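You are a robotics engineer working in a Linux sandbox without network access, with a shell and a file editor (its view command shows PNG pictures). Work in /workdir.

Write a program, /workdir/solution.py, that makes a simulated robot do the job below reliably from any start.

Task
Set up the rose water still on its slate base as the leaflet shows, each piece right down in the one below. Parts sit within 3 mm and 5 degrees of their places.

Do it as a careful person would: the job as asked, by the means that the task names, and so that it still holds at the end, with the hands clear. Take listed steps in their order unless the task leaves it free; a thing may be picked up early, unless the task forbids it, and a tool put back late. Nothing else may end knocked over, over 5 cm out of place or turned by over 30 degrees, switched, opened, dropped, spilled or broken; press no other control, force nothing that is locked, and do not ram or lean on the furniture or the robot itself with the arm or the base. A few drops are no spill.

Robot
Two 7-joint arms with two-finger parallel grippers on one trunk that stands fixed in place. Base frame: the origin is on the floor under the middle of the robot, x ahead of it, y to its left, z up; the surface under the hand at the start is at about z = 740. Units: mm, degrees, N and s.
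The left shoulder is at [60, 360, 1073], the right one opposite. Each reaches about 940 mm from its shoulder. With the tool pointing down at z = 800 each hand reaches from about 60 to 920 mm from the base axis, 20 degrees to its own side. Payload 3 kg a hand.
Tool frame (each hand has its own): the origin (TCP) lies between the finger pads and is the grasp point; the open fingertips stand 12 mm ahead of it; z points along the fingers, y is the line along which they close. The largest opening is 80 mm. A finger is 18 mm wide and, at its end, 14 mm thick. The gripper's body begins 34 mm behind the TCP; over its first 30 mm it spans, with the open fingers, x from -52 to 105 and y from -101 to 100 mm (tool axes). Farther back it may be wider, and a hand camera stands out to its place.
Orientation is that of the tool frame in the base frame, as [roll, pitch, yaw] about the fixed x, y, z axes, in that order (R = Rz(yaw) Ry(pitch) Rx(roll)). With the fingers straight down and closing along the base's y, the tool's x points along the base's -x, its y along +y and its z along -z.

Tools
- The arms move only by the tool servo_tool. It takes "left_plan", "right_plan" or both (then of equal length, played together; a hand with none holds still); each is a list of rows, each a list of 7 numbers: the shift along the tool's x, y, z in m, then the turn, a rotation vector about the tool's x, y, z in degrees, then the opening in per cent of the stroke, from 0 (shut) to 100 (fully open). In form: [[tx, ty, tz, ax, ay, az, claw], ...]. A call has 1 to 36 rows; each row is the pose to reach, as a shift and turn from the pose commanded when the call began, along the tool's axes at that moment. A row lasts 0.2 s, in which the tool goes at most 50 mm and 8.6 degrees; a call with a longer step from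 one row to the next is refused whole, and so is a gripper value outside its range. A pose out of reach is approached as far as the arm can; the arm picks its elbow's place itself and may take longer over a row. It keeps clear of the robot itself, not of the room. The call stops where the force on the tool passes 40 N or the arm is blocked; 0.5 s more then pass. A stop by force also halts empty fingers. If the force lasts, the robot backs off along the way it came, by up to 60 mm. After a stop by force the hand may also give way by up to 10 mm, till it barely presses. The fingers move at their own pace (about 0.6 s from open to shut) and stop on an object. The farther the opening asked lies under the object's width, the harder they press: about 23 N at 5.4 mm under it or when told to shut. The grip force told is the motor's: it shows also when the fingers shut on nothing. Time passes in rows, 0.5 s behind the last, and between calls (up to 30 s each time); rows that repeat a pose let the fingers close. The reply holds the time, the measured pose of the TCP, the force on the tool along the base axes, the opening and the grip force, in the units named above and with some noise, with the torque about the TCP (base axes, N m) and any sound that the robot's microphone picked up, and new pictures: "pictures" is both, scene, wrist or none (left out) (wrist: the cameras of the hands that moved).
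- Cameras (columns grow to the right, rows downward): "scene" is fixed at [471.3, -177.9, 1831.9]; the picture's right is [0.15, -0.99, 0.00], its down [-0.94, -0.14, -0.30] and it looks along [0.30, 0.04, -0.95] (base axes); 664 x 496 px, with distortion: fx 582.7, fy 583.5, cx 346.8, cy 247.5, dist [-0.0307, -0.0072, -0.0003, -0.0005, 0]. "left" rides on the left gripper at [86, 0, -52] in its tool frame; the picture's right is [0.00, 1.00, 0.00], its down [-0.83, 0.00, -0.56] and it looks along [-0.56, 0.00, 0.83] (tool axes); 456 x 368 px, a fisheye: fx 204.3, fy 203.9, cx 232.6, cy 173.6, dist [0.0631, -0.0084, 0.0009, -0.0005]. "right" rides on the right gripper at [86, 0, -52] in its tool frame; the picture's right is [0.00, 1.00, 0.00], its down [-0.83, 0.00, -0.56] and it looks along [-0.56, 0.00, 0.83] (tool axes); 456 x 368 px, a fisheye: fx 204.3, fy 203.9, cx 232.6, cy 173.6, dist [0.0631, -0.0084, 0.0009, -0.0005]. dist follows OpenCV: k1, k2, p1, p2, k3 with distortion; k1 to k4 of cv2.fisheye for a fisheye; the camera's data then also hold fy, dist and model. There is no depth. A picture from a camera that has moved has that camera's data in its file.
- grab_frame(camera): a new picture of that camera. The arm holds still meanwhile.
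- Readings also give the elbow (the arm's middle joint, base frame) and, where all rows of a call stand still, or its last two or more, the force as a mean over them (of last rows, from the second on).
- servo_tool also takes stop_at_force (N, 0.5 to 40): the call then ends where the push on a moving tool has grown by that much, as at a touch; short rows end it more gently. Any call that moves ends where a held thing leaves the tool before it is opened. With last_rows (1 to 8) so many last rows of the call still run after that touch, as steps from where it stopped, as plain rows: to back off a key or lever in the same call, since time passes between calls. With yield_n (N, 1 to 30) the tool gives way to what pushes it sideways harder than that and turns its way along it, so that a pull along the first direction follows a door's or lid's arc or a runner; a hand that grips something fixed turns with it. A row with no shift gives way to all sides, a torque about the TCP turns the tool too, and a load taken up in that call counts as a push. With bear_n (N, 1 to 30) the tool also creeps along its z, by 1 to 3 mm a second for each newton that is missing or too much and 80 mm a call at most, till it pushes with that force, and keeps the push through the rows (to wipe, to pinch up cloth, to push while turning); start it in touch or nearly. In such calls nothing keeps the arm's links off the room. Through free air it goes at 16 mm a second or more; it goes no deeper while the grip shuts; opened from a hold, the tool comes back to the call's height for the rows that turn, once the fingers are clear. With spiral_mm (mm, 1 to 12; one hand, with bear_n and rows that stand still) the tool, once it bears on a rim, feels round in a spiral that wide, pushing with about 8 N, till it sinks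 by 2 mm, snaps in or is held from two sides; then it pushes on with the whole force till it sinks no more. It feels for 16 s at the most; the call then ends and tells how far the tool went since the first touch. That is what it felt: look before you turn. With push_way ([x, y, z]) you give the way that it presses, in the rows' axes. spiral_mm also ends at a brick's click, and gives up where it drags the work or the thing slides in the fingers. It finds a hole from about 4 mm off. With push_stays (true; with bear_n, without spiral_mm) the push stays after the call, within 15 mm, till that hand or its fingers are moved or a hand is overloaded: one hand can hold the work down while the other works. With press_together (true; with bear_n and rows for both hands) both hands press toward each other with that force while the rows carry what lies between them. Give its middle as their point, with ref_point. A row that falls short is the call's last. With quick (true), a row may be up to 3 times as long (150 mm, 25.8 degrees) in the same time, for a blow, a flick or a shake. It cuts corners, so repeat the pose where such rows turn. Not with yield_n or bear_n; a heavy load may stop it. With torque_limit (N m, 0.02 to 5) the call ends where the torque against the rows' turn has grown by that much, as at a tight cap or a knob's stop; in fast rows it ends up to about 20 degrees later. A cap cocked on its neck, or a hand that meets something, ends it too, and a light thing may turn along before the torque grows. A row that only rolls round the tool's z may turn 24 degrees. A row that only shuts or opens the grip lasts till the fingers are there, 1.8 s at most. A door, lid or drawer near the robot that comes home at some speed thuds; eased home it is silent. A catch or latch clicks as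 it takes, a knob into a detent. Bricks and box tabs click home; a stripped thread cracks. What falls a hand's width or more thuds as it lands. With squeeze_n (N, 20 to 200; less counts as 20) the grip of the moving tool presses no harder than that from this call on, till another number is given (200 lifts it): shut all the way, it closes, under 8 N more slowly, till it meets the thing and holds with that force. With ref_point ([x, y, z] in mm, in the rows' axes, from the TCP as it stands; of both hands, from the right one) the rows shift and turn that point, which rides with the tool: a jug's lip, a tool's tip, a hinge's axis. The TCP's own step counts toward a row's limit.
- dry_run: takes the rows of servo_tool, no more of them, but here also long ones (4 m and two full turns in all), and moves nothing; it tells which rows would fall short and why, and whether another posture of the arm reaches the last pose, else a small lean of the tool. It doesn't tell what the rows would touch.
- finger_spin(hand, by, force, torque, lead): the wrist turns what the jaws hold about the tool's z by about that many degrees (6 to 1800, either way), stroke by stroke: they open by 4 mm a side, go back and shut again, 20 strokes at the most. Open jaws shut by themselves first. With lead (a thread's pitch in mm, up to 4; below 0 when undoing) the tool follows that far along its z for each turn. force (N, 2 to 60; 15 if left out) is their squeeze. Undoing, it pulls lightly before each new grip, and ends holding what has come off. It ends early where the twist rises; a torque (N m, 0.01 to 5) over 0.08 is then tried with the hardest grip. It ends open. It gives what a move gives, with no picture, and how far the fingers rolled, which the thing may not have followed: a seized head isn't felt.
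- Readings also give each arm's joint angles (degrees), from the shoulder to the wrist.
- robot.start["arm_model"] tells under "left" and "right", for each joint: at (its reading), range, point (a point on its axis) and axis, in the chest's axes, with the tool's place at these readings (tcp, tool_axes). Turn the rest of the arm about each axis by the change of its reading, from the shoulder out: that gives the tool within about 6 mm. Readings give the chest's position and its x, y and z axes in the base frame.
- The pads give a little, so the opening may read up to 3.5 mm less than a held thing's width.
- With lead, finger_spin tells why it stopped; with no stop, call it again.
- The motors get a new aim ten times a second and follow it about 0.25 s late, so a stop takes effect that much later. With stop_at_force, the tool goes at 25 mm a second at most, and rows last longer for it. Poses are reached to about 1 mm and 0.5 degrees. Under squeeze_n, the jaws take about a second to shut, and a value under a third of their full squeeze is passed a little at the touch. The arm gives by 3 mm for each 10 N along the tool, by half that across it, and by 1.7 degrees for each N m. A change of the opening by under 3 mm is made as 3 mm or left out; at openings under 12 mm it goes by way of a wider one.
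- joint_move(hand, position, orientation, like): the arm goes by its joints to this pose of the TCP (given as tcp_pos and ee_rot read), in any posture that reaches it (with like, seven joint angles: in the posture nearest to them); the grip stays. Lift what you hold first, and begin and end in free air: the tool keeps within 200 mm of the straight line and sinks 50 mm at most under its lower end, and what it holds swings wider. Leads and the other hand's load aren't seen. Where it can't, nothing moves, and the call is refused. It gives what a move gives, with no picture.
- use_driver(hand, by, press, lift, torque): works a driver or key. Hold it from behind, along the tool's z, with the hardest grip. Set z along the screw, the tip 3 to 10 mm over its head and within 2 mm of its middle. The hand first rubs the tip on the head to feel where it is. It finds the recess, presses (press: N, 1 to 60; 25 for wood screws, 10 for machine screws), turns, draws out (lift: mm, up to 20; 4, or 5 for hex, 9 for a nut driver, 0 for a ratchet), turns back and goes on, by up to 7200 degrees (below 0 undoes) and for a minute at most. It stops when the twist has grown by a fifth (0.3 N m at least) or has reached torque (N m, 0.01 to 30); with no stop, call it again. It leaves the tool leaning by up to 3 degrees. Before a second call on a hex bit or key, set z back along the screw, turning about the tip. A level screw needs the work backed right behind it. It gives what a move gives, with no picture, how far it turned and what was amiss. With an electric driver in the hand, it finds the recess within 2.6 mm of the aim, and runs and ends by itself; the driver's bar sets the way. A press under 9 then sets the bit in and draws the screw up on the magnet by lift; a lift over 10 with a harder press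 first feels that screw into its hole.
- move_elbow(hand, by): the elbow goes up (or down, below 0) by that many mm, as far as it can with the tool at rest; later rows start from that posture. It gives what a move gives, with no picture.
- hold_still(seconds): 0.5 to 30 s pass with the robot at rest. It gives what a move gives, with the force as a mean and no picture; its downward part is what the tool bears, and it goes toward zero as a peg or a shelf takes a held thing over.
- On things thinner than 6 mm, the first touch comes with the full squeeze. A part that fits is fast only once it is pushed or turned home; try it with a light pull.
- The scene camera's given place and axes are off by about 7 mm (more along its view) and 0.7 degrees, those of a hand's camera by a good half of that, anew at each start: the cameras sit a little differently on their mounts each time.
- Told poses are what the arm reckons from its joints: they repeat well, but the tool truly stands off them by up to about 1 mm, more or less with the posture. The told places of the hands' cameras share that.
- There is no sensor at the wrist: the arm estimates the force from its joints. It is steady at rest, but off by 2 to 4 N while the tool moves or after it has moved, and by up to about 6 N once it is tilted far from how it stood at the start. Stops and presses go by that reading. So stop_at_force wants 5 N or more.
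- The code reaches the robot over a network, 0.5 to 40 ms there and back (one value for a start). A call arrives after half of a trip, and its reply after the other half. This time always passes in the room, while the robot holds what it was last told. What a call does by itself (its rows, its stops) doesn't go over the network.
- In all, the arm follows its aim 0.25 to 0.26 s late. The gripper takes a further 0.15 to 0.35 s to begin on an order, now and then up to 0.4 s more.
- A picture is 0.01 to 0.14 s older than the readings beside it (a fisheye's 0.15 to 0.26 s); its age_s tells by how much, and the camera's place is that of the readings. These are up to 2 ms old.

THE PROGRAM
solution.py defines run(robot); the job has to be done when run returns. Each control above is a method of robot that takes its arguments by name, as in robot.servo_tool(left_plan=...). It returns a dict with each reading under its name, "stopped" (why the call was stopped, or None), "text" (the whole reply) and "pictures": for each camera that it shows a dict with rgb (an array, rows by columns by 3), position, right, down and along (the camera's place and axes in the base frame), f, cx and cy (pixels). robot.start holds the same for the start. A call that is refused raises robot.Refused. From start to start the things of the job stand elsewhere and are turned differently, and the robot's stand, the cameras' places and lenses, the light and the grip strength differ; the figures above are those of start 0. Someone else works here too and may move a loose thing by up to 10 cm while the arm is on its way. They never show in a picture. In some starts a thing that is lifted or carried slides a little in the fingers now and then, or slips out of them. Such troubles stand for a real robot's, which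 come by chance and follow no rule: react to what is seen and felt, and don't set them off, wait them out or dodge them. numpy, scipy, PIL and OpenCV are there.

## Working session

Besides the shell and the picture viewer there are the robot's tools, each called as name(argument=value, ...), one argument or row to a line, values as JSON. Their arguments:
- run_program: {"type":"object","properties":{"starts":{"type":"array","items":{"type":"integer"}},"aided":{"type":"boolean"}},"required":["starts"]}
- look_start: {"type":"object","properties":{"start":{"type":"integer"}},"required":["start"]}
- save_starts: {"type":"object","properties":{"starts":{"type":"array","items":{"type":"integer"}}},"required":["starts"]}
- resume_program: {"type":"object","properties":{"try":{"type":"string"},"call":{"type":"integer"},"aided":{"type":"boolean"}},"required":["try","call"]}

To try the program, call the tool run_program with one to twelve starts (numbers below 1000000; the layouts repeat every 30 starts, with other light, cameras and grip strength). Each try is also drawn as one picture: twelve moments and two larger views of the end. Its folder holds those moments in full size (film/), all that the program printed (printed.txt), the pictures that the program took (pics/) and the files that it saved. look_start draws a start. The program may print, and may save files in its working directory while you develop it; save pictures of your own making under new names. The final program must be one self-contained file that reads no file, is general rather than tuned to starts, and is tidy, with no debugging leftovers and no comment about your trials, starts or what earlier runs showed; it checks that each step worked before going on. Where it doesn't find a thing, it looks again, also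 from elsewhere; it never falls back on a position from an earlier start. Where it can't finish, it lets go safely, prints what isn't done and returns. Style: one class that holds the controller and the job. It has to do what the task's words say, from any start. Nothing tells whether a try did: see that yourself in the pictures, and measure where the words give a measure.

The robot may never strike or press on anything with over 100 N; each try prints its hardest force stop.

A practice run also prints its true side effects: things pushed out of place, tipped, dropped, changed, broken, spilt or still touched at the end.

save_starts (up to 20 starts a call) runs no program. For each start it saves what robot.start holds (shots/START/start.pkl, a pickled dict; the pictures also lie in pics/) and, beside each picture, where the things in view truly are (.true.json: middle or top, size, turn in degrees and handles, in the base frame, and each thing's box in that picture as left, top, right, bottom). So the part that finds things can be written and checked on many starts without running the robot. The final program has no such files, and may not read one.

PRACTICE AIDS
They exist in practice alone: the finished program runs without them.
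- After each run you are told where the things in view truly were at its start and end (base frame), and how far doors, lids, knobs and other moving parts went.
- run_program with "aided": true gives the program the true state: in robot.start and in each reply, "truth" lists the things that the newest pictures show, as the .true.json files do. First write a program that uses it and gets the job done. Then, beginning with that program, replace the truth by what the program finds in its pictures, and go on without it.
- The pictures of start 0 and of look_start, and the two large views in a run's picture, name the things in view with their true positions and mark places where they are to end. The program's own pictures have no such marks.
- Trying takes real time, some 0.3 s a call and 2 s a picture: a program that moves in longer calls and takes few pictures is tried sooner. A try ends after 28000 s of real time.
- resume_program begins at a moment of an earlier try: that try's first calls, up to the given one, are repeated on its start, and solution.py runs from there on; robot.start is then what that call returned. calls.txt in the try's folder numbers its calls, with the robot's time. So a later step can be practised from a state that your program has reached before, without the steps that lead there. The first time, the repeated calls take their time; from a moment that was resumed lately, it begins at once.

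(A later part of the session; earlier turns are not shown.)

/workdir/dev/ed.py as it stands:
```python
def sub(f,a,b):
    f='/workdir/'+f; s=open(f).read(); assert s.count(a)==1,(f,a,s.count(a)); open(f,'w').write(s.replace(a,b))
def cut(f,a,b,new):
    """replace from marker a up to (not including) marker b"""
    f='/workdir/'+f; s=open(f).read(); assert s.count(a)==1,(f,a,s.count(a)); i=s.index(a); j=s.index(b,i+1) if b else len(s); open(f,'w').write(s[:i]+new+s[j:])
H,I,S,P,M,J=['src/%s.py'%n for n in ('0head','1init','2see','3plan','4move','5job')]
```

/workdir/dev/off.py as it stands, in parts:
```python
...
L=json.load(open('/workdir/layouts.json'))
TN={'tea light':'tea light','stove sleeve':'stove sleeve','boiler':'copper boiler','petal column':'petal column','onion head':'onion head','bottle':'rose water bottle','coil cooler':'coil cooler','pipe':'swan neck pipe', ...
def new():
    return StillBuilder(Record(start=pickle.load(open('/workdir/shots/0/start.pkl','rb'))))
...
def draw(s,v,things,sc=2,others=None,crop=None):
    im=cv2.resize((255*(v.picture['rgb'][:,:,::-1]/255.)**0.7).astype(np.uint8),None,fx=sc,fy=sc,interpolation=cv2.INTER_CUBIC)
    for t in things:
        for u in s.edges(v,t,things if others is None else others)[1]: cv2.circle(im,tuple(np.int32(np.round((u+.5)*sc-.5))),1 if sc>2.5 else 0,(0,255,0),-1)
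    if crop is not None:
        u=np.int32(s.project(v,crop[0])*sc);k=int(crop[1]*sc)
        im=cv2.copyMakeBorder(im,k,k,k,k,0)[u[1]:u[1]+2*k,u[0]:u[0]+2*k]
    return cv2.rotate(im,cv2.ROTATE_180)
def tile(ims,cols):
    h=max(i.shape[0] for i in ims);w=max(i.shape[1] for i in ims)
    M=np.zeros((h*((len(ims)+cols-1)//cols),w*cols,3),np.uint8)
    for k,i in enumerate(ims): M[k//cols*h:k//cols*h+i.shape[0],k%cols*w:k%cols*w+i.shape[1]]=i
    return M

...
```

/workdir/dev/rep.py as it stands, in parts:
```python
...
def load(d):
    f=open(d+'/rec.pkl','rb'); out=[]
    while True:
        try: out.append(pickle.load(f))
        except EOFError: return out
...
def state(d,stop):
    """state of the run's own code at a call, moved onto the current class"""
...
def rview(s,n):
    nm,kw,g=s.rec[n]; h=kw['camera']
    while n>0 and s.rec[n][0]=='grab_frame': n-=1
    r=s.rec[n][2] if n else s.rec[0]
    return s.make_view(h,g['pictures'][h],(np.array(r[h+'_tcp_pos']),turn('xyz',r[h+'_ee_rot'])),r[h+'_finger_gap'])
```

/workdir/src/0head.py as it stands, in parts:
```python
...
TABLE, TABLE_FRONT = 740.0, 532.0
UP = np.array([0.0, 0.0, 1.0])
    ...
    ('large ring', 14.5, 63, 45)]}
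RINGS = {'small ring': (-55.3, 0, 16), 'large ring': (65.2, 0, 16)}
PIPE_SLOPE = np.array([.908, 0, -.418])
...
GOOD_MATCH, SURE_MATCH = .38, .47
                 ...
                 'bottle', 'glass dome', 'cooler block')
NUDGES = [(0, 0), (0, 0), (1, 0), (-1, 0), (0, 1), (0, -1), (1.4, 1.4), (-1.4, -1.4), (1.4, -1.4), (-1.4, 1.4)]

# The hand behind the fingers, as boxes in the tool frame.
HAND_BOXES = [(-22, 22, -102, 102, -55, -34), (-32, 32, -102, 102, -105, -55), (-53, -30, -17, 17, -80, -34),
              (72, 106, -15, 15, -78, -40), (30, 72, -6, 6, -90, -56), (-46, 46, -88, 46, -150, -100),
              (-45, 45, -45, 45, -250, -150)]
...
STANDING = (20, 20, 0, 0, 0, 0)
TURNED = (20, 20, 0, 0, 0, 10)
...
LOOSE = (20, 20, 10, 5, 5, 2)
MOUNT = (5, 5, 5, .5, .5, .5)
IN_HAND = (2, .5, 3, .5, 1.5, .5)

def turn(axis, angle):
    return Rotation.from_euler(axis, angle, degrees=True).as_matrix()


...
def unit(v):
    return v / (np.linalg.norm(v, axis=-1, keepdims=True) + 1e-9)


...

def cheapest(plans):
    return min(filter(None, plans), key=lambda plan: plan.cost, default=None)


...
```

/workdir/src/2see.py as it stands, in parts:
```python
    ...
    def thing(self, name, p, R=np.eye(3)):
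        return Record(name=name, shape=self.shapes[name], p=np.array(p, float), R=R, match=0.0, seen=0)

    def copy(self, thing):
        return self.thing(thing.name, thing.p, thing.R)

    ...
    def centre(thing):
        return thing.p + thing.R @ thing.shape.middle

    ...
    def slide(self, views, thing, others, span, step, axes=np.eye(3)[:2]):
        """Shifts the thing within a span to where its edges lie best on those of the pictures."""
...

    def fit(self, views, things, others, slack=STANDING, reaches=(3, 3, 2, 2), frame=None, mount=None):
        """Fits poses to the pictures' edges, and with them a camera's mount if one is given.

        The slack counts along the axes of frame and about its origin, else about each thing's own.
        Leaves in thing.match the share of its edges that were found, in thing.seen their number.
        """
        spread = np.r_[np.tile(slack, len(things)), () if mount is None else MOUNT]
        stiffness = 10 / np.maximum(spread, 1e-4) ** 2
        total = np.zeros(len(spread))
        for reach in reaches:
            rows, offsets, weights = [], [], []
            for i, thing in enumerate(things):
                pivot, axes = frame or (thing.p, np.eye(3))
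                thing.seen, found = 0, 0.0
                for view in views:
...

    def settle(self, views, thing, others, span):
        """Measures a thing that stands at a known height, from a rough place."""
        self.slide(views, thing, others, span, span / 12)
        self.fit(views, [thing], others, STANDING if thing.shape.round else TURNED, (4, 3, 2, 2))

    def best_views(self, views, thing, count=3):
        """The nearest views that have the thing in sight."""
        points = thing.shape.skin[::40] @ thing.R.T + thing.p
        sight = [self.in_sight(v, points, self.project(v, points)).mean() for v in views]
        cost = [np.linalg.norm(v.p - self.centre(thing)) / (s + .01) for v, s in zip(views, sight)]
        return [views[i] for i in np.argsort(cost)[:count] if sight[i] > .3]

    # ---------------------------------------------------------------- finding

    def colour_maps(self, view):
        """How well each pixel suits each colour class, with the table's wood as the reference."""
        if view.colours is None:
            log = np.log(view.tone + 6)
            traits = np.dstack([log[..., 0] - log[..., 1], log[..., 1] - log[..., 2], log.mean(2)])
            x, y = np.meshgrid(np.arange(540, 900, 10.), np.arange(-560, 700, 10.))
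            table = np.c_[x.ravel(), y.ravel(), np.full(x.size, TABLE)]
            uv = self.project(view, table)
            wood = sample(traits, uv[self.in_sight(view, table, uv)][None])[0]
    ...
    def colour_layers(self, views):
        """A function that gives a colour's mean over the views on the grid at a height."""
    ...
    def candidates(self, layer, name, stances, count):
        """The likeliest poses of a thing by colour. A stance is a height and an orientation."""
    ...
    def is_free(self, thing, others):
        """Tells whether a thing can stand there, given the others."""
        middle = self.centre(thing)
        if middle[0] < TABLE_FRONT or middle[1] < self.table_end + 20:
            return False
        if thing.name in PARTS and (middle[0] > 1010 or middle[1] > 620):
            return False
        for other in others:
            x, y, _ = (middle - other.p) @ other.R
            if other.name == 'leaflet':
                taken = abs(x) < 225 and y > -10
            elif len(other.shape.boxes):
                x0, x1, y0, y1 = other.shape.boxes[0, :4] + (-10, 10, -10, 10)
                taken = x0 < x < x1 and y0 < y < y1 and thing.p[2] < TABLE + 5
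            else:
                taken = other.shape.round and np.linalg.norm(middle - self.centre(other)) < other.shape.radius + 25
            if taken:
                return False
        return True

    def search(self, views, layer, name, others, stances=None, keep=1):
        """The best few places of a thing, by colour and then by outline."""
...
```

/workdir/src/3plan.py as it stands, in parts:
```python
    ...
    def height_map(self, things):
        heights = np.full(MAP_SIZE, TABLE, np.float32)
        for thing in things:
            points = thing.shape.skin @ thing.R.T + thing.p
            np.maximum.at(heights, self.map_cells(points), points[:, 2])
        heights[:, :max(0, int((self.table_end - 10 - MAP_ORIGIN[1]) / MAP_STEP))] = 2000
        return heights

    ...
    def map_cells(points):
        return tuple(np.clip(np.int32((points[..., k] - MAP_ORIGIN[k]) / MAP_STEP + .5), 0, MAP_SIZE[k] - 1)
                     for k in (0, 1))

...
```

View /tmp/a.png

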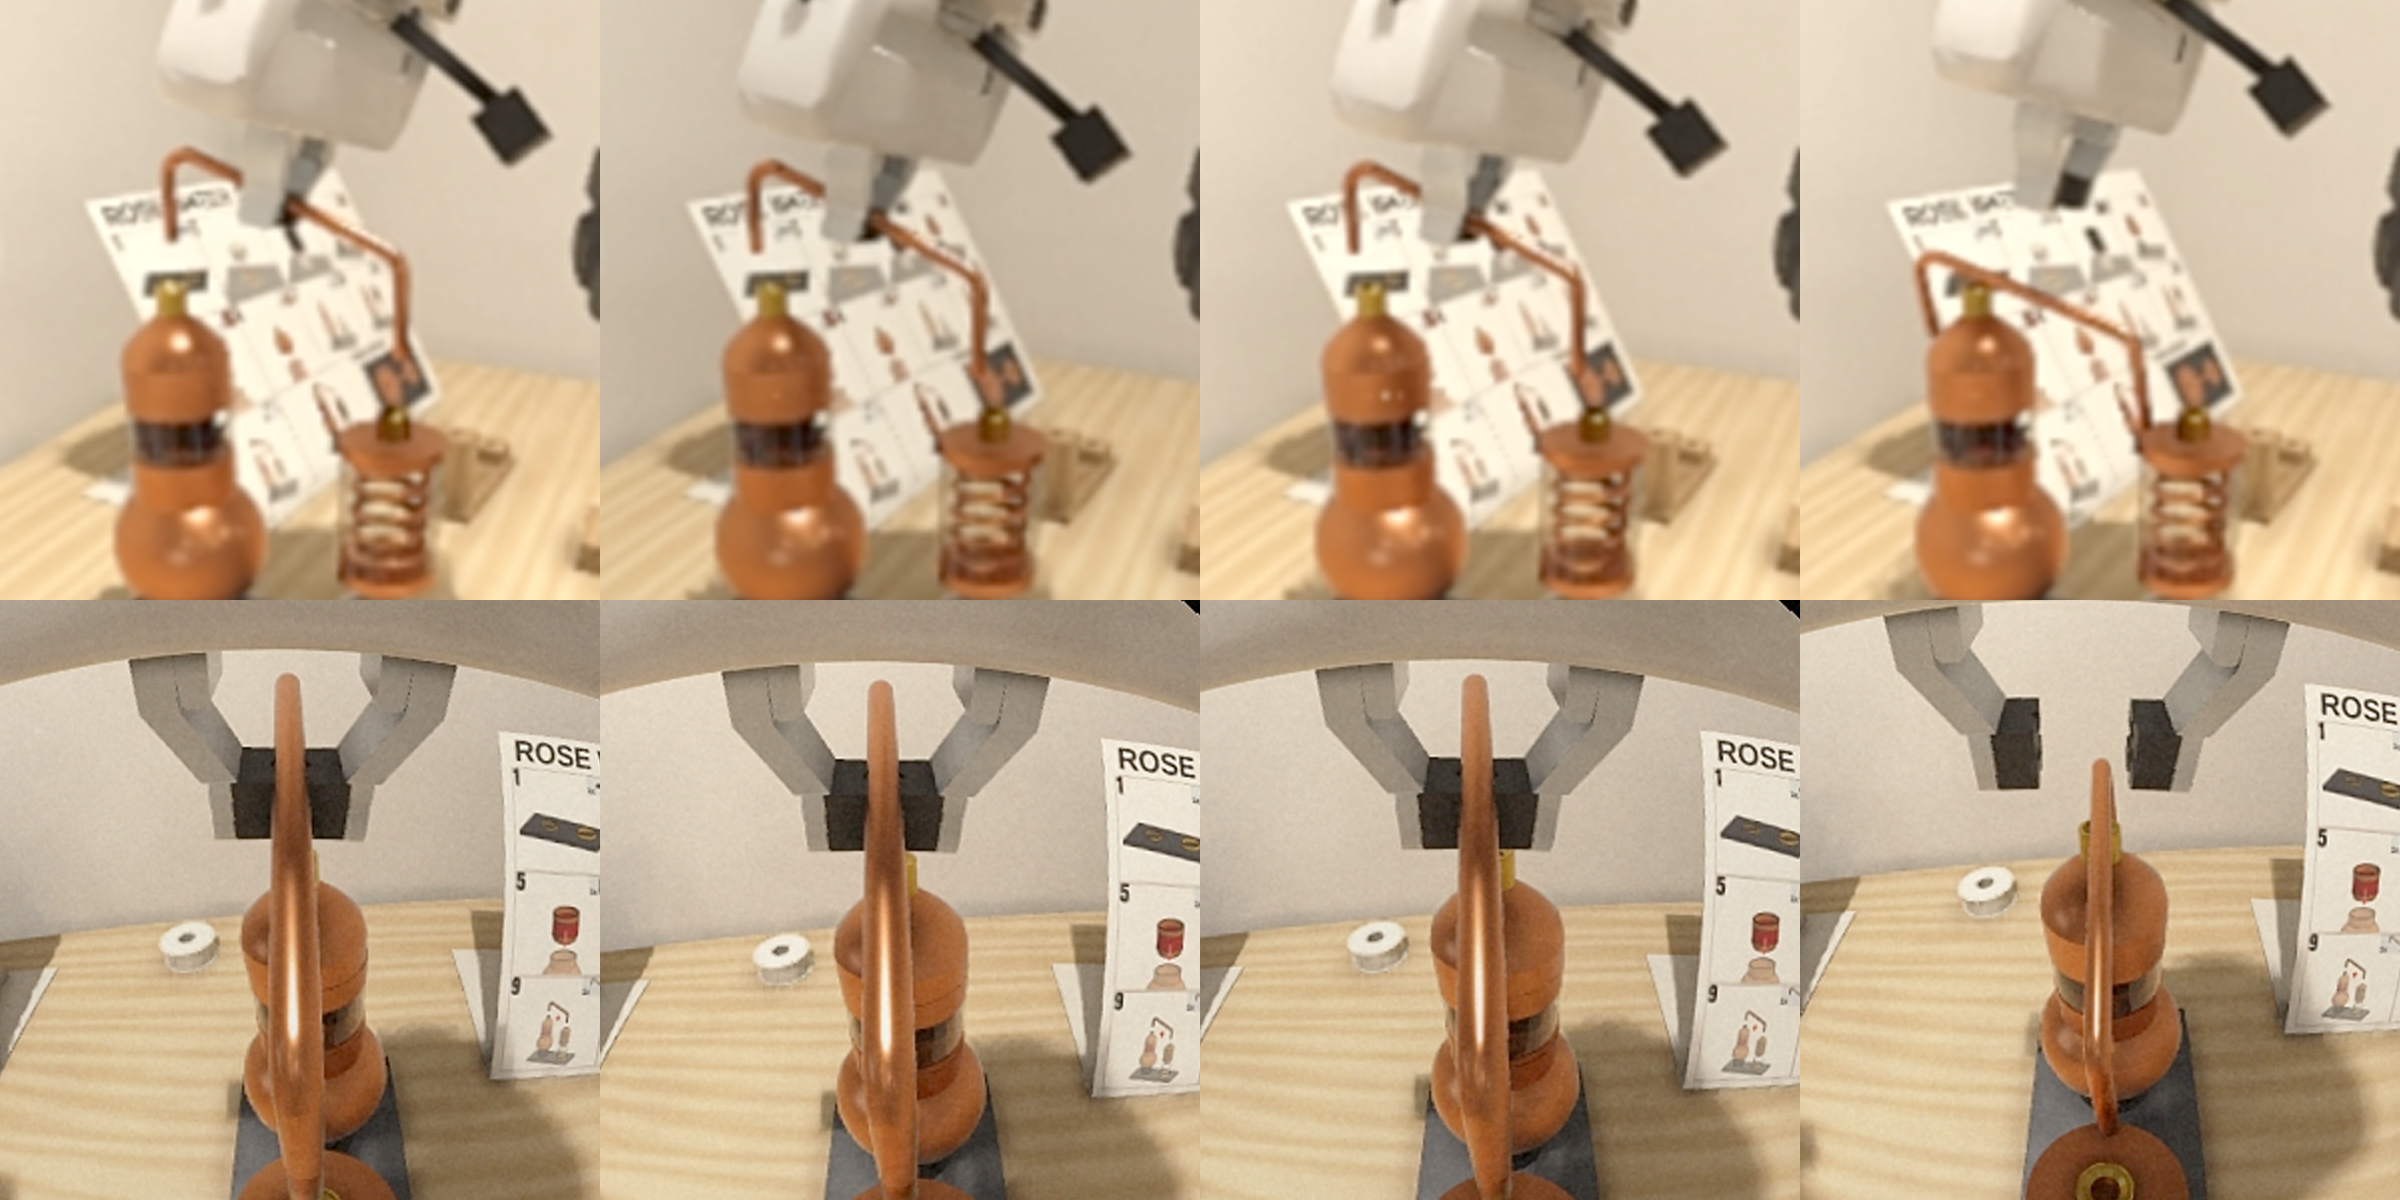

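```bash
cd /workdir; sed -n '/tea li plan/,$p' runs/014_start4/log.txt | head -24; echo; sed -n '/boiler plan/,$p' runs/014_start1/log.txt | head -30; ls runs/014_start1/film; ls runs/014_start4/pics | sed -n 30,70p | grep png | tr '\n' ' '
```

```text
 49/17  114s tea li plan   [878.9 198.0 740.0] left lean 18 cost 7.9 yaw -35->-158 
 51/18  121s tea li hover  d[-1.6 0.9 -0.0] r[-0.0 -0.0 0.0] m0.81 n83
 54/19  130s tea li grip   d[3.8 -2.1 0.0] r[-0.0 -0.0 0.0] m0.75 n58 at[881.1 196.9 740.0] gap 36.5 80.0 F 18 0
 61/22  140s tea li load   d[0.1 0.0 0.6] r[-0.0 0.0 -0.0] m0.54 n58
 61/22  140s small  seat   d[-1.3 -2.1 0.0] r[0.0 -0.0 -0.0] m0.64 n339
 63/22  144s tea li press  d[-0.2 -0.0 4.9] r[0.0 -0.3 0.0] m0.75 n58
 65/23  146s tea li load   d[-0.0 -0.0 -0.2] r[0.1 -0.2 0.0] m0.45 n58
 65/23  146s small  seat   d[0.2 0.0 0.0] r[0.0 -0.0 0.0] m0.68 n240
 67/23  150s tea li press  d[0.1 -0.0 5.2] r[0.1 -0.4 0.0] m0.75 n58
 69/24  152s tea li load   d[-0.1 -0.1 -0.0] r[0.1 -0.1 0.0] m0.49 n59
 69/24  152s small  seat   d[0.0 -0.0 0.0] r[0.0 -0.0 -0.0] m0.67 n241
 71/24  156s tea li press  d[1.4 0.1 5.9] r[-0.2 -0.2 0.0] m0.75 n58
 73/25  157s tea li load   d[-0.1 -0.1 -0.1] r[0.1 -0.3 0.0] m0.52 n59
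 73/25  157s small  seat   d[-0.1 0.1 0.0] r[0.0 -0.0 0.0] m0.69 n237
 75/25  161s tea li press  d[-0.5 0.1 3.2] r[-0.0 -0.5 0.0] m0.75 n58
 77/26  163s tea li load   d[-0.1 -0.0 0.4] r[0.1 -0.2 0.0] m0.41 n58
 77/26  163s small  seat   d[0.1 -0.1 0.0] r[0.0 -0.0 -0.0] m0.68 n247
 79/26  167s tea li press  d[-0.9 0.0 4.9] r[0.1 0.1 -0.0] m0.75 n58
 81/27  168s tea li load   d[0.1 0.0 0.2] r[0.1 -0.2 -0.0] m0.47 n57
 81/27  168s small  seat   d[-0.1 -0.1 0.0] r[0.0 -0.0 0.0] m0.68 n240
 83/27  172s tea li press  d[0.5 -0.2 6.1] r[0.2 -0.1 0.0] m0.75 n58
 85/28  174s tea li load   d[0.1 0.0 0.1] r[0.1 -0.1 -0.0] m0.46 n57
 85/28  174s small  seat   d[0.1 0.1 0.0] r[0.0 -0.0 0.0] m0.67 n242
 87/28  177s tea li press  d[-0.1 -0.3 5.9] r[0.3 -0.3 0.0] m0.75 n58

 71/25  133s boiler plan   [665.3 370.0 740.0] left lean 0 cost 0.0 yaw -60->-60 
 74/26  138s boiler hover  d[-0.6 0.5 0.0] r[0.0 -0.0 0.0] m0.76 n212
 77/27  144s boiler grip   d[0.3 -0.9 0.0] r[0.0 0.0 0.0] m0.60 n171 at[665.0 369.5 740.0] gap 58.8 80.1 F 39 0
   call 79 stopped in row 8 (left hand): the held thing left the tool; the commanded pose is now the measured one
 79/27  148s !! the boiler slipped out of the fingers
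 97/35  168s slate  there  d[0.1 -1.0 -0.0] r[0.0 -0.0 -0.0] m0.80 n635
 97/35  168s stove  there  d[-0.4 0.0 0.0] r[-0.0 -0.0 0.0] m0.61 n631
 97/35  168s boiler there  d[1.8 2.8 0.0] r[0.0 0.0 0.0] m0.21 n467
 97/35  168s coil c there  d[-0.2 0.3 0.0] r[0.0 -0.0 -0.0] m0.66 n503
 97/35  168s onion  there  d[2.4 1.8 -0.0] r[-0.0 0.0 -0.0] m0.35 n376
 97/35  168s rose   there  d[-0.3 -1.6 0.0] r[0.0 -0.0 -0.0] m0.38 n72
 97/35  168s petal  there  d[0.1 0.9 0.0] r[0.0 -0.0 0.0] m0.75 n693
 97/35  168s pipe   there  d[-0.3 -0.7 0.0] r[0.0 0.0 -0.1] m0.76 n570
 97/35  168s bottle there  d[-0.6 -0.5 0.0] r[-0.0 -0.0 -0.0] m0.56 n552
 97/35  168s glass  there  d[0.3 1.0 0.0] r[-0.0 0.0 0.0] m0.66 n619
 97/35  168s cooler there  d[0.1 0.3 0.0] r[-0.0 0.0 0.2] m0.70 n353
 97/35  168s onion  found  [829.3 390.4 740.0] m0.67 axis [-0.0 0.0 57.3]
 97/35  168s rose   found  [657.0 604.5 740.0] m0.36 axis [-0.0 0.0 57.3]
 97/35  168s !! not found: boiler
117/43  194s slate  there  d[-0.0 0.4 0.0] r[-0.0 -0.0 0.1] m0.82 n619
117/43  194s stove  there  d[-0.5 0.6 0.0] r[0.0 0.0 -0.0] m0.57 n630
117/43  194s coil c there  d[-0.0 0.2 0.0] r[0.0 0.0 -0.0] m0.61 n512
117/43  194s onion  there  d[1.3 -0.5 0.0] r[-0.0 0.0 -0.0] m0.62 n596
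117/43  194s rose   there  d[-1.2 -2.8 -0.0] r[0.0 0.0 0.0] m0.40 n72
117/43  194s petal  there  d[0.7 -0.3 0.0] r[-0.0 0.0 -0.0] m0.64 n867
117/43  194s pipe   there  d[-0.5 0.3 0.0] r[0.0 0.0 -0.1] m0.61 n502
117/43  194s bottle there  d[1.5 0.4 0.0] r[-0.0 -0.0 -0.0] m0.61 n497
117/43  194s glass  there  d[1.1 1.1 0.0] r[-0.0 0.0 -0.0] m0.59 n518
117/43  194s cooler there  d[0.3 0.6 -0.0] r[-0.0 -0.0 0.4] m0.68 n343
117/43  194s rose   found  [634.4 588.5 740.0] m0.43 axis [-0.0 -0.0 57.3]
00_0s.png
01_19s.png
02_32s.png
03_50s.png
04_80s.png
05_99s.png
06_117s.png
07_138s.png
08_163s.png
09_192s.png
10_215s.png
11_250s.png
037_left.png 039_left.png 043_left.png 049_left.png 053_left.png 057_left.png 065_left.png 069_left.png 073_left.png 075_left.png 077_left.png 082_left.png 086_left.png 091_left.png 096_left.png 100_left.png 105_left.png 109_left.png 114_left.png 118_left.png 124_left.png 
```

View /workdir/runs/014_start1/film.png

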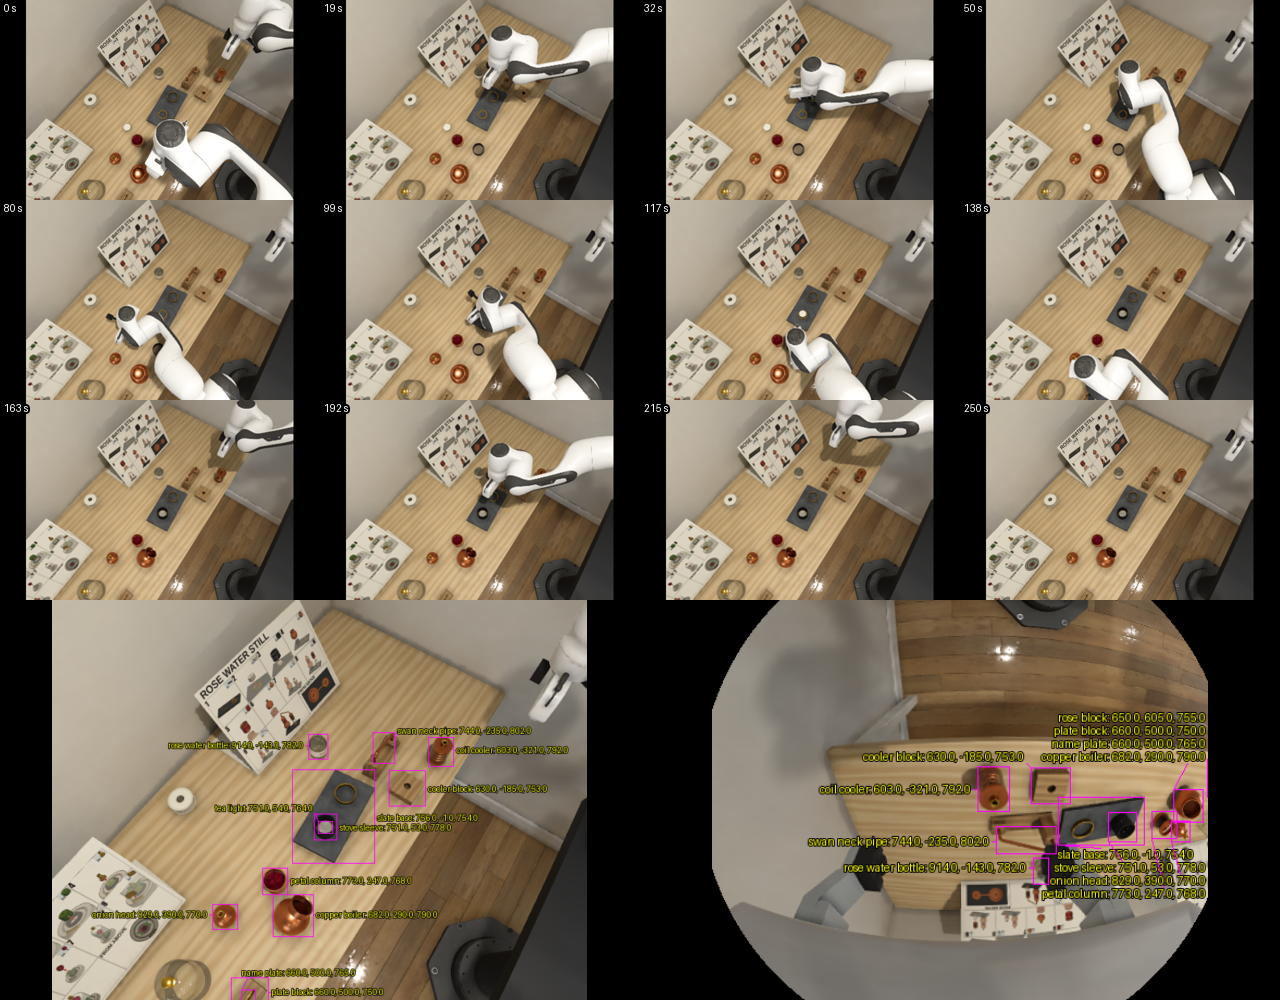

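```bash
cd /workdir/dev; cat > d2.py <<'E'
from rep import *
s=state('/workdir/runs/014_start1',97)
pickle.dump((s.mount,{k:(t.name,t.p,t.R) for k,t in s.things.items()},s.table_end),open('/tmp/s1.pkl','wb'))
ims=[]
for n in range(79,118):
    if s.rec[n][0]=='grab_frame':
        v=rview(s,n)
        if v.hand=='left' and len(ims)<4: ims.append(draw(s,v,[],3,crop=(np.array([682,290,790.]),70))); print(n)
s=state('/workdir/runs/014_start4',54)
t=s.things['tea light']
for n in (51,54):
    v=rview(s,n); ims.append(draw(s,v,[t],3,crop=(t.p,70)))
for n in (61,65):
    v=rview(s,n); ims.append(draw(s,v,[s.things['small ring']],3,crop=(s.things['small ring'].p+15*UP,70)))
cv2.imwrite('/tmp/a.png',tile(ims,4))
E
python3 d2.py
```

```text
Setback: the boiler slipped out of the fingers.
Setback: not found: boiler.
82
84
86
88
```

View /tmp/a.png

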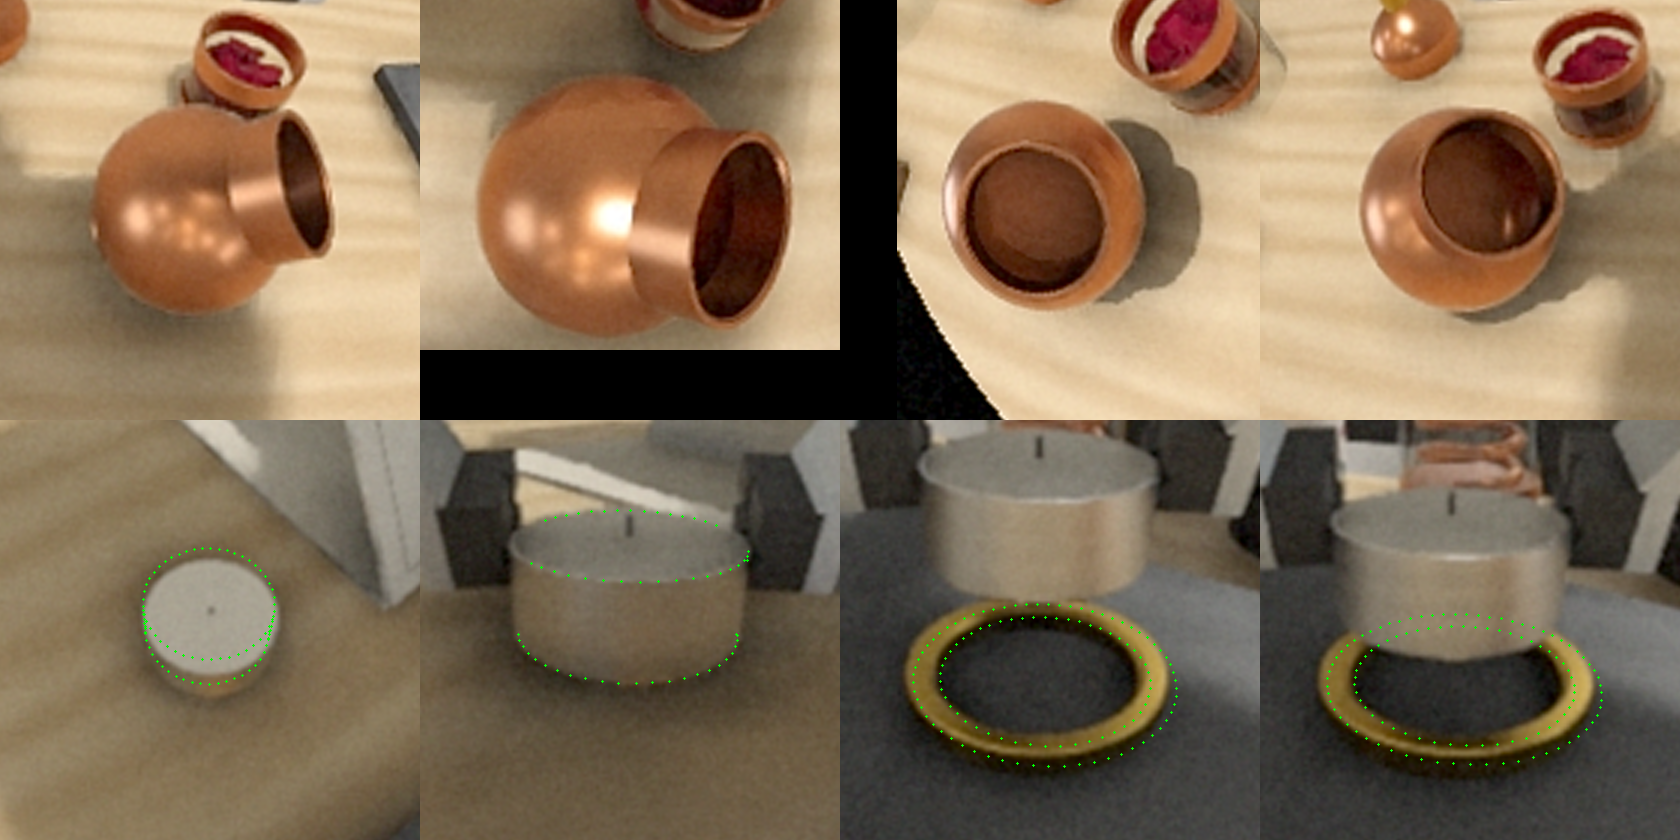

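```bash
cd /workdir/dev; cat > d3.py <<'E'
from off import *
import re
for d in sorted(glob.glob('/workdir/runs/01[1-4]_start*')):
    st=int(d.split('start')[1])%30; T=L[str(st)]
    yaw=None
    for l in open(d+'/log.txt'):
        m=re.search(r's (.{6}) plan .*lean (\S+) cost \S+ yaw (-?\d+)->',l)
        if m: lean_=float(m[2]); yaw=float(m[3])
        m=re.search(r's (.{6}) grip +d\[(.*?)\].*at\[(.*?)\]',l)
        if m:
            n=[k for k in TN if k[:6].ljust(6)==m[1]]
            if not n: continue
            D=np.array(m[2].split(),float); A=np.array(m[3].split(),float); t=np.array(T[TN[n[0]]]['centre'][:2])
            if np.linalg.norm(A[:2]-t)>12: continue
            R=turn('z',yaw)[:2,:2]
            print(d[-11:],m[1],'lean %3.0f'%lean_,'hover',(A[:2]-D[:2]-t)@R,'grip',(A[:2]-t)@R)
E
python3 d3.py | sort -k2,2 | awk '{print}' | cut -c1-90 > /tmp/o.txt; python3 - <<'E'
import re,numpy as np
R={}
for l in open('/tmp/o.txt'):
    m=re.search(r'start\d+ (.{6}) lean +(\S+) hover \[(.*?)\] grip \[(.*?)\]',l)
    R.setdefault(m[1],[]).append([float(m[2])]+m[3].split()+m[4].split())
np.set_printoptions(precision=1,suppress=True,linewidth=200)
for k,v in R.items():
    v=np.array(v,float); print(k,len(v),'mean',v[:,1:].mean(0),'sd',v[:,1:].std(0))
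    if k in('tea li','pipe  '): print(v[:,[0,1,3]].T)
E
python3 -c "
import json;print(json.load(open('/workdir/layouts.json'))['4']['tea light'])"
```

```text
boiler 8 mean [1.2 0.  2.1 0.1] sd [1.6 1.1 1.7 1.5]
bottle 5 mean [-0.5  0.8 -0.6  1.6] sd [0.4 0.3 0.9 0.7]
coil c 4 mean [1.  0.7 1.7 0.8] sd [1.1 0.6 0.7 1.6]
onion  5 mean [ 0.8 -0.3  1.3 -0.1] sd [1.3 0.3 1.4 0.9]
petal  5 mean [ 0.8 -0.5  1.7 -0.6] sd [0.9 1.  1.2 0.8]
pipe   5 mean [ 2.1 -0.1  1.   0.2] sd [3.1 1.  1.2 1.6]
[[ 5.   5.  19.  14.  11. ]
 [ 6.5  5.  -0.6  0.7 -1.2]
 [ 3.   0.7 -0.9  1.1  0.9]]
stove  7 mean [ 0.9 -0.4  1.5 -0.7] sd [0.9 0.7 0.7 1.1]
tea li 11 mean [ 1.1 -0.2  3.  -0.5] sd [0.8 1.  1.5 1.3]
[[-12.  -12.    0.    0.   -0.  -18.   -6.   -0.    6.   12.    6. ]
 [ -0.5   0.2   2.3   1.5   1.3   1.2  -0.1   1.2   1.5   2.    1.3]
 [  1.1   1.3   4.4   5.1   4.1   3.    0.5   2.9   3.2   5.    2.6]]
{'name': 'tea light', 'centre': [877.0, 199.0, 748.0], 'size': [38.0, 38.0, 16.0], 'yaw': 24.0, 'tilt': 0, 'foot_top_z': [740.0, 756.0], 'box': [280, 272, 292, 282]}Traceback (most recent call last):
  File "/workdir/dev/d3.py", line 6, in <module>
    for l in open(d+'/log.txt'):
             ~~~~^^^^^^^^^^^^^^
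FileNotFoundError: [Errno 2] No such file or directory: '/workdir/runs/013_start2/log.txt'
```

```bash
cd /workdir; grep -h "^cpu" runs/*/log.txt runs/*/printed.txt 2>/dev/null | python3 -c "
import sys,numpy as np
np.set_printoptions(precision=2,suppress=True)
M=[]
for l in sys.stdin:
    try: d=eval(l[l.index('{'):])
    except: continue
    M+=list(d.values())
M=np.unique(np.round(M,1),axis=0);print(len(M));print(M.mean(0),M.std(0)); z=-.56*M[:,1]+.83*M[:,2]; x=-.83*M[:,1]-.56*M[:,2];print('tool z',z.mean(),z.std(),'tool x',x.mean(),x.std())"; ls runs
```

```text
36
[ 0.51  1.41  0.14 -0.16  0.08  0.  ] [2.64 2.25 4.7  0.23 0.26 0.23]
tool z -0.6726388888888891 3.8120010650049356 tool x -1.2505555555555554 3.5642493244600018
002_start1
004_start3
005_start4
006_start9
007_start0
008_start4
009_start0
009_start1
009_start10
009_start11
009_start2
009_start3
009_start4
009_start5
009_start6
009_start7
009_start8
009_start9
010_start4
011_start1
011_start25
012_start1
012_start10
012_start2
012_start25
012_start4
012_start6
012_start7
012_start9
013_start2
014_start0
014_start1
014_start2
014_start3
014_start4
014_start5
014_start6
014_start9
```

```bash
cd /workdir/dev; cat > d4.py <<'E'
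from rep import *
import re,off
s=new(); res={}
for d in sorted(glob.glob('/workdir/runs/01[124]_start*')):
    st=int(d.split('start')[1])%30; T=L[str(st)]
    txt=open(d+'/log.txt').read(); l=txt.strip().split('\n')[-1]
    mounts=eval(l[l.index('{'):]); s.rec=load(d)
    for l in txt.split('\n'):
        m=re.search(r'(\d+)/.*s (.{6}) hover',l)
        if m: nh=int(m[1])
        m=re.search(r'(\d+)/.*s (.{6}) grip +d\[(.*?)\].*at\[(.*?)\]',l)
        if m:
            n=[k for k in TN if k[:6].ljust(6)==m[2]]
            if not n: continue
            n=n[0];D=np.array(m[3].split(),float); A=np.array(m[4].split(),float); t=np.array(T[TN[n]]['centre'][:2])
            if np.linalg.norm(A[:2]-t)>12: continue
            s.mount={h:np.array(v) for h,v in mounts.items()}
            v0,v1=rview(s,nh),rview(s,int(m[1]))
            part=s.thing(n,A-D,np.eye(3) if n!='pipe' else turn('z',T[TN[n]]['yaw']))
            way=unit(-v1.tool[1][:,0]*(1,1,0))[:2]
            h=(part.p[:2]-t)@way; m0=v0.mount.copy()
            s.fit([v0,v1],[part],[],STANDING if n!='pipe' else TURNED,(6,5,4,3,2,2),mount=v0.mount)
            dm=v0.mount-m0
            res.setdefault(n,[]).append([h,(A[:2]-t)@way,(part.p[:2]-t)@way,part.match,-.56*dm[1]+.83*dm[2],-.83*dm[1]-.56*dm[2],dm[0]])
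for n,v in res.items():
    v=np.array(v); print(n,len(v),v.mean(0),v.std(0))
    if n in('tea light','pipe'): print(v.T)
E
python3 d4.py
```

```text
tea light 22 [0.98 3.08 1.18 0.69 1.13 0.1  0.01] [1.09 1.67 1.27 0.09 0.63 0.22 0.07]
[[-0.54  1.46  0.22  2.04  1.3   2.27  1.49  1.27  1.24 -0.05  1.17  0.09 -1.3  -0.09 -0.24  0.24  1.98  3.7   1.98  0.9   1.03  1.46]
 [ 1.02  3.23  1.24  5.04  4.14  4.39  5.13  2.64  3.04  0.54  2.87  2.45  0.85  0.16  2.7   4.55  5.45  5.85  5.05  1.6   2.59  3.32]
 [ 0.79  1.3   0.74  1.12  1.15  2.76  3.69  1.32  3.06 -0.22  0.02 -0.41  0.12 -0.66 -0.13 -0.37  1.69  3.3   1.64  1.37  2.86  0.74]
 [ 0.8   0.72  0.8   0.66  0.67  0.51  0.41  0.73  0.76  0.78  0.72  0.67  0.66  0.69  0.68  0.66  0.65  0.71  0.67  0.79  0.67  0.72]
 [ 1.05  1.02  1.12  1.77  2.14  1.14  0.47  0.83  0.79  0.89  2.3   1.61  1.41  0.53  2.24  1.56  0.98  0.84  0.86  0.31 -0.38  1.4 ]
 [-0.27  0.1  -0.26  0.35  0.03  0.05  0.16  0.1  -0.14 -0.09 -0.07  0.23 -0.13 -0.04  0.07  0.54  0.41  0.4   0.45  0.08  0.26  0.04]
 [ 0.17 -0.05  0.14  0.01  0.03 -0.01 -0.03  0.06 -0.01  0.14 -0.01 -0.03  0.1   0.   -0.   -0.02 -0.06  0.01 -0.   -0.04 -0.11  0.01]]
stove sleeve 15 [ 0.64  1.29  0.58  0.66  0.95  0.01 -0.02] [0.82 0.66 0.83 0.05 0.69 0.07 0.06]
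boiler 16 [0.84 1.34 0.58 0.62 0.62 0.01 0.  ] [1.26 1.48 1.22 0.05 0.54 0.14 0.09]
petal column 12 [ 0.63  1.1   0.58  0.66  0.22  0.06 -0.02] [0.77 1.17 0.94 0.05 0.75 0.16 0.13]
onion head 13 [0.54 1.24 0.61 0.62 0.93 0.07 0.01] [1.35 1.27 1.08 0.07 0.33 0.28 0.1 ]
bottle 12 [-0.34 -0.4  -0.83  0.64  0.52  0.01 -0.02] [0.41 0.77 0.56 0.06 0.58 0.15 0.05]
coil cooler 11 [ 1.1   1.65  0.9   0.62  0.39  0.04 -0.03] [0.77 0.64 0.59 0.06 0.55 0.28 0.21]
pipe 12 [ 0.91 -0.16  0.51  0.69  0.63  0.01 -0.06] [2.39 3.16 1.64 0.06 1.38 0.2  0.32]
[[ 5.    6.53  0.68 -1.23 -0.56 -0.62  0.37  0.88 -0.43  1.1   1.29 -2.07]
 [ 0.71  3.04  1.12  0.95 -0.82 -9.13  0.65 -0.88 -3.27  2.9   1.25  1.53]
 [ 0.37  4.96  0.14  0.15  0.25 -1.7   0.53  1.34  0.15  0.35  1.42 -1.81]
 [ 0.74  0.64  0.78  0.73  0.61  0.75  0.67  0.68  0.67  0.72  0.7   0.54]
 [ 1.99  1.    1.72  3.14 -1.34  0.69  0.66 -2.33 -0.18  0.71  0.77  0.78]
 [-0.3   0.15 -0.02 -0.01 -0.01  0.38  0.11 -0.44  0.13  0.06  0.01  0.1 ]
 [ 0.15  0.13 -0.39  0.48 -0.39 -0.03  0.14 -0.79 -0.02 -0.15  0.03  0.14]]
```

```bash
cd /workdir/dev; cat > d5.py <<'E'
# cache pipe-stage states of the runs
from rep import *
import re
out={}
for d in sorted(glob.glob('/workdir/runs/014_start*')):
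    txt=open(d+'/log.txt').read()
    loads=[int(m) for m in re.findall(r'(\d+)/.*pipe   load',txt)]
    if not loads: continue
    placed=int(re.findall(r'(\d+)/.*pipe   placed',txt)[0])
    s=state(d,loads[0]-1)
    out[d]=dict(mount=s.mount,things={k:(t.name,t.p,t.R) for k,t in s.things.items()},seated=s.seated,held=(s.held.hand,s.held.p,s.held.R),loads=loads,placed=placed)
pickle.dump(out,open('/tmp/pipes.pkl','wb'))
E
timeout 570 python3 d5.py | tail -3; grep -h "pipe   \(load\|placed\|press\)" ../runs/014_start[2-9]/log.txt
```

```text
Setback: the tea light did not go into its seat.
Setback: the tea light did not go into its seat.
Setback: the tea light did not go into its seat.
189/68  319s pipe   load   d[-0.3 -0.7 0.5] r[-0.1 0.1 -0.1] m0.84 n328
191/68  327s pipe   press  d[0.3 -0.1 0.5] r[-0.0 0.1 -0.1] m0.67 n80
195/70  330s pipe   placed d[0.4 -0.4 0.4] r[0.1 0.4 0.0] m0.80 n358 at[780.7 45.1 916.6]
201/66  359s pipe   load   d[0.3 1.0 0.6] r[0.1 -0.1 0.2] m0.80 n330
203/66  366s pipe   press  d[-0.3 0.5 0.3] r[0.1 -0.3 -0.0] m0.76 n84
207/68  370s pipe   placed d[-0.5 0.2 0.3] r[0.2 0.8 0.2] m0.79 n356 at[744.2 100.1 916.5]
441/138  774s pipe   load   d[0.7 2.3 -0.0] r[0.2 -0.2 0.2] m0.80 n328
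443/138  781s pipe   press  d[-0.5 0.5 0.3] r[0.2 -0.2 -0.3] m0.68 n82
447/140  784s pipe   placed d[-0.4 0.2 0.4] r[0.4 0.9 0.2] m0.72 n368 at[724.8 120.3 916.6]
182/63  351s pipe   load   d[-2.7 0.8 1.0] r[0.1 0.2 0.1] m0.74 n292
184/63  358s pipe   press  d[0.2 -0.5 0.7] r[0.3 -0.2 0.2] m0.49 n35
188/65  362s pipe   placed d[-1.6 -2.5 0.9] r[-1.6 0.6 0.0] m0.84 n383 at[733.9 120.0 917.1]
187/65  324s pipe   load   d[-0.2 -1.4 0.6] r[0.4 -0.0 0.0] m0.69 n334
189/65  331s pipe   press  d[0.5 -0.3 0.9] r[0.1 -0.5 -0.1] m0.58 n83
193/67  335s pipe   placed d[-1.0 -0.3 0.4] r[-0.1 0.1 0.9] m0.75 n410 at[735.0 -109.3 916.6]
170/59  286s pipe   load   d[-0.1 -1.0 1.2] r[-0.4 0.1 -0.0] m0.73 n325
172/59  293s pipe   press  d[-0.0 -0.3 1.0] r[-0.1 0.0 0.2] m0.49 n77
176/61  296s pipe   placed d[-1.7 -1.0 0.3] r[0.3 2.0 0.2] m0.69 n359 at[772.7 5.2 916.5]
```

```bash
cd /workdir/dev; cp -r ../src /tmp/src_014; cat > e1.py <<'E'
from ed import *
# ---- constants
cut(H,"NUDGES = [","\n\n# The hand behind","""
# Offsets along and across the camera's view at which a part that does not go in is tried.
NUDGES = [(0, 0), (0, 0), (-1.4, 0), (1.4, 0), (0, 1.2), (0, -1.2), (-2.8, 0), (2.8, 0),
          (-1.8, 1.6), (-1.8, -1.6), (1.8, 1.6), (1.8, -1.6)]""")
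sub(H,"MOUNT = (5, 5, 5, .5, .5, .5)\n","LYING = (20, 20, 2, 3, 3, 10)\nMOUNT = (5, 5, 5, .5, .5, .5)\nMOUNT_PLACE = (3, 3, 3, 0, 0, 0)\n")
sub(H,"def cheapest(plans):",'''def tilt_of(R):
    """The angle between a frame's z and the vertical."""
    return np.degrees(np.arccos(np.clip(R[..., 2, 2], -1, 1)))


def bearing(way):
    return np.degrees(np.arctan2(way[..., 1], way[..., 0]))


def has_fallen(thing):
    return thing.shape.round and tilt_of(thing.R) > 20


def cheapest(plans):''')
# ---- fit
sub(S,"reaches=(3, 3, 2, 2), frame=None, mount=None):","reaches=(3, 3, 2, 2), frame=None, mount=None,\n            mount_slack=MOUNT):")
sub(S,"() if mount is None else MOUNT]","() if mount is None else mount_slack]")
cut(S,"    def settle(self","    def best_views",'''    def settle(self, views, thing, others, span):
        """Measures a thing that rests at a known height, from a rough place."""
        self.slide(views, thing, others, span, span / 12)
        slack = TURNED if not thing.shape.round else STANDING if tilt_of(thing.R) == 0 else LYING
        self.fit(views, [thing], others, slack, (4, 3, 2, 2))

    def best_pose(self, views, trials, others, span, axes=np.eye(3)[:2]):
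        """Measures a thing that may be anyhow, from several guesses."""
        for trial in trials:
            self.slide(views, trial, others, span, min(2, span / 6), axes)
            self.fit(views, [trial], others, LOOSE, (5, 4, 3, 2, 2))
        return max(trials, key=lambda t: t.match)

    def pipe_pose(self, views, guess, others):
        """Measures the pipe in its own plane, widely around the guess."""
        middle, trials = self.centre(guess), []
        for tilt in (0, 6, -6, 12, -12, 20, -20):
            R = guess.R @ turn('y', tilt)
            trials.append(self.thing('pipe', middle - R @ guess.shape.middle, R))
        return self.best_pose(views, trials, others, 36, guess.R.T[::2])

''')
sub(S,"taken = other.shape.round and np.linalg.norm(middle - self.centre(other)) < other.shape.radius + 25",
"taken = (other.shape.round and (other.name not in RINGS or thing.p[2] < TABLE + 5)\n                         and np.linalg.norm(middle - self.centre(other)) < other.shape.radius + 25)")
open('/workdir/'+S,'a').write('''
    def laid(self, name, middle, R, heights=None):
        """The part so turned, with its middle over a point, let down on the table or on a height map."""
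        part = self.thing(name, np.r_[middle[:2], 0] - R @ self.shapes[name].middle, R)
        points = part.shape.skin @ R.T + part.p
        part.p[2] += ((TABLE if heights is None else heights[self.map_cells(points)]) - points[:, 2]).max()
        return part

    def search_fallen(self, views, layer, name, others):
        """The best pose of a round part that may have fallen anyhow, or None."""
        ways = [np.eye(3)] + [turn('z', yaw) @ turn('y', tilt) for tilt in RESTING_TILTS[name]
                              for yaw in np.arange(0, 360, 12 / np.sin(np.radians(tilt)))]
        stances = [(self.laid(name, UP, R).p[2] + lift, R) for R in ways[::2] for lift in (0, 16)]
        heights = self.height_map([t for t in others if t.name in ('slate', 'cooler block', *RINGS)])
        places, found = [], []
        for guess in self.candidates(layer, name, stances, 60):
            middle = self.centre(guess)
            if self.is_free(guess, others) and len(places) < 3 and all(np.linalg.norm(middle - p) > 50 for p in places):
                places.append(middle)
                near, trials = self.best_views(views, guess), [self.laid(name, middle, R, heights) for R in ways]
                for trial in trials:
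                    self.slide(near, trial, others, 20, 2.5)
                    self.fit(near, [trial], others, LYING, (5, 3))
                found.append(self.best_pose(near, sorted(trials, key=lambda t: -t.match)[:8], others, 6))
                if found[-1].match > SURE_MATCH + .08:
                    break
        return max(found, key=lambda t: t.match, default=None)
''')
sub(H,"RINGS = {","""# Tilts at which a round part can come to rest.
RESTING_TILTS = {'tea light': (15, 90), 'stove sleeve': (15, 90), 'boiler': (20, 35, 50, 65, 80, 95, 108),
                 'petal column': (15, 75, 90), 'onion head': (15, 68, 90, 108, 125), 'bottle': (15, 75, 90, 105),
                 'coil cooler': (37, 75, 90, 105)}
RINGS = {""")
E
python3 e1.py; cat > d6.py <<'E'
from rep import *
s=new(); mount,th,s.table_end=pickle.load(open('/tmp/s1.pkl','rb')); s.mount=mount
s.things={k:s.thing(*v) for k,v in th.items()}; s.rec=load('/workdir/runs/014_start1')
views=[rview(s,n) for n in range(80,98) if s.rec[n][0]=='grab_frame']
s.things.pop('boiler',None); s.things['onion head'].p[:2]=(829,390)
t=time.time(); layer=s.colour_layers(views)
b=s.search_fallen(views,layer,'boiler',list(s.things.values())); print(time.time()-t,s.centre(b),b.match,tilt_of(b.R),bearing(b.R[:,2]),(b.shape.skin@b.R.T+b.p)[:,2].min())
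cv2.imwrite('/tmp/a.png',tile([draw(s,v,[b],3,crop=(s.centre(b),70)) for v in views[:4]],4))
E
python3 d6.py
```

```text
8.011928796768188 [682.37 290.62 791.25] 0.6986757490794242 43.05865215504664 -107.75802775855921 740.8541377567876
```

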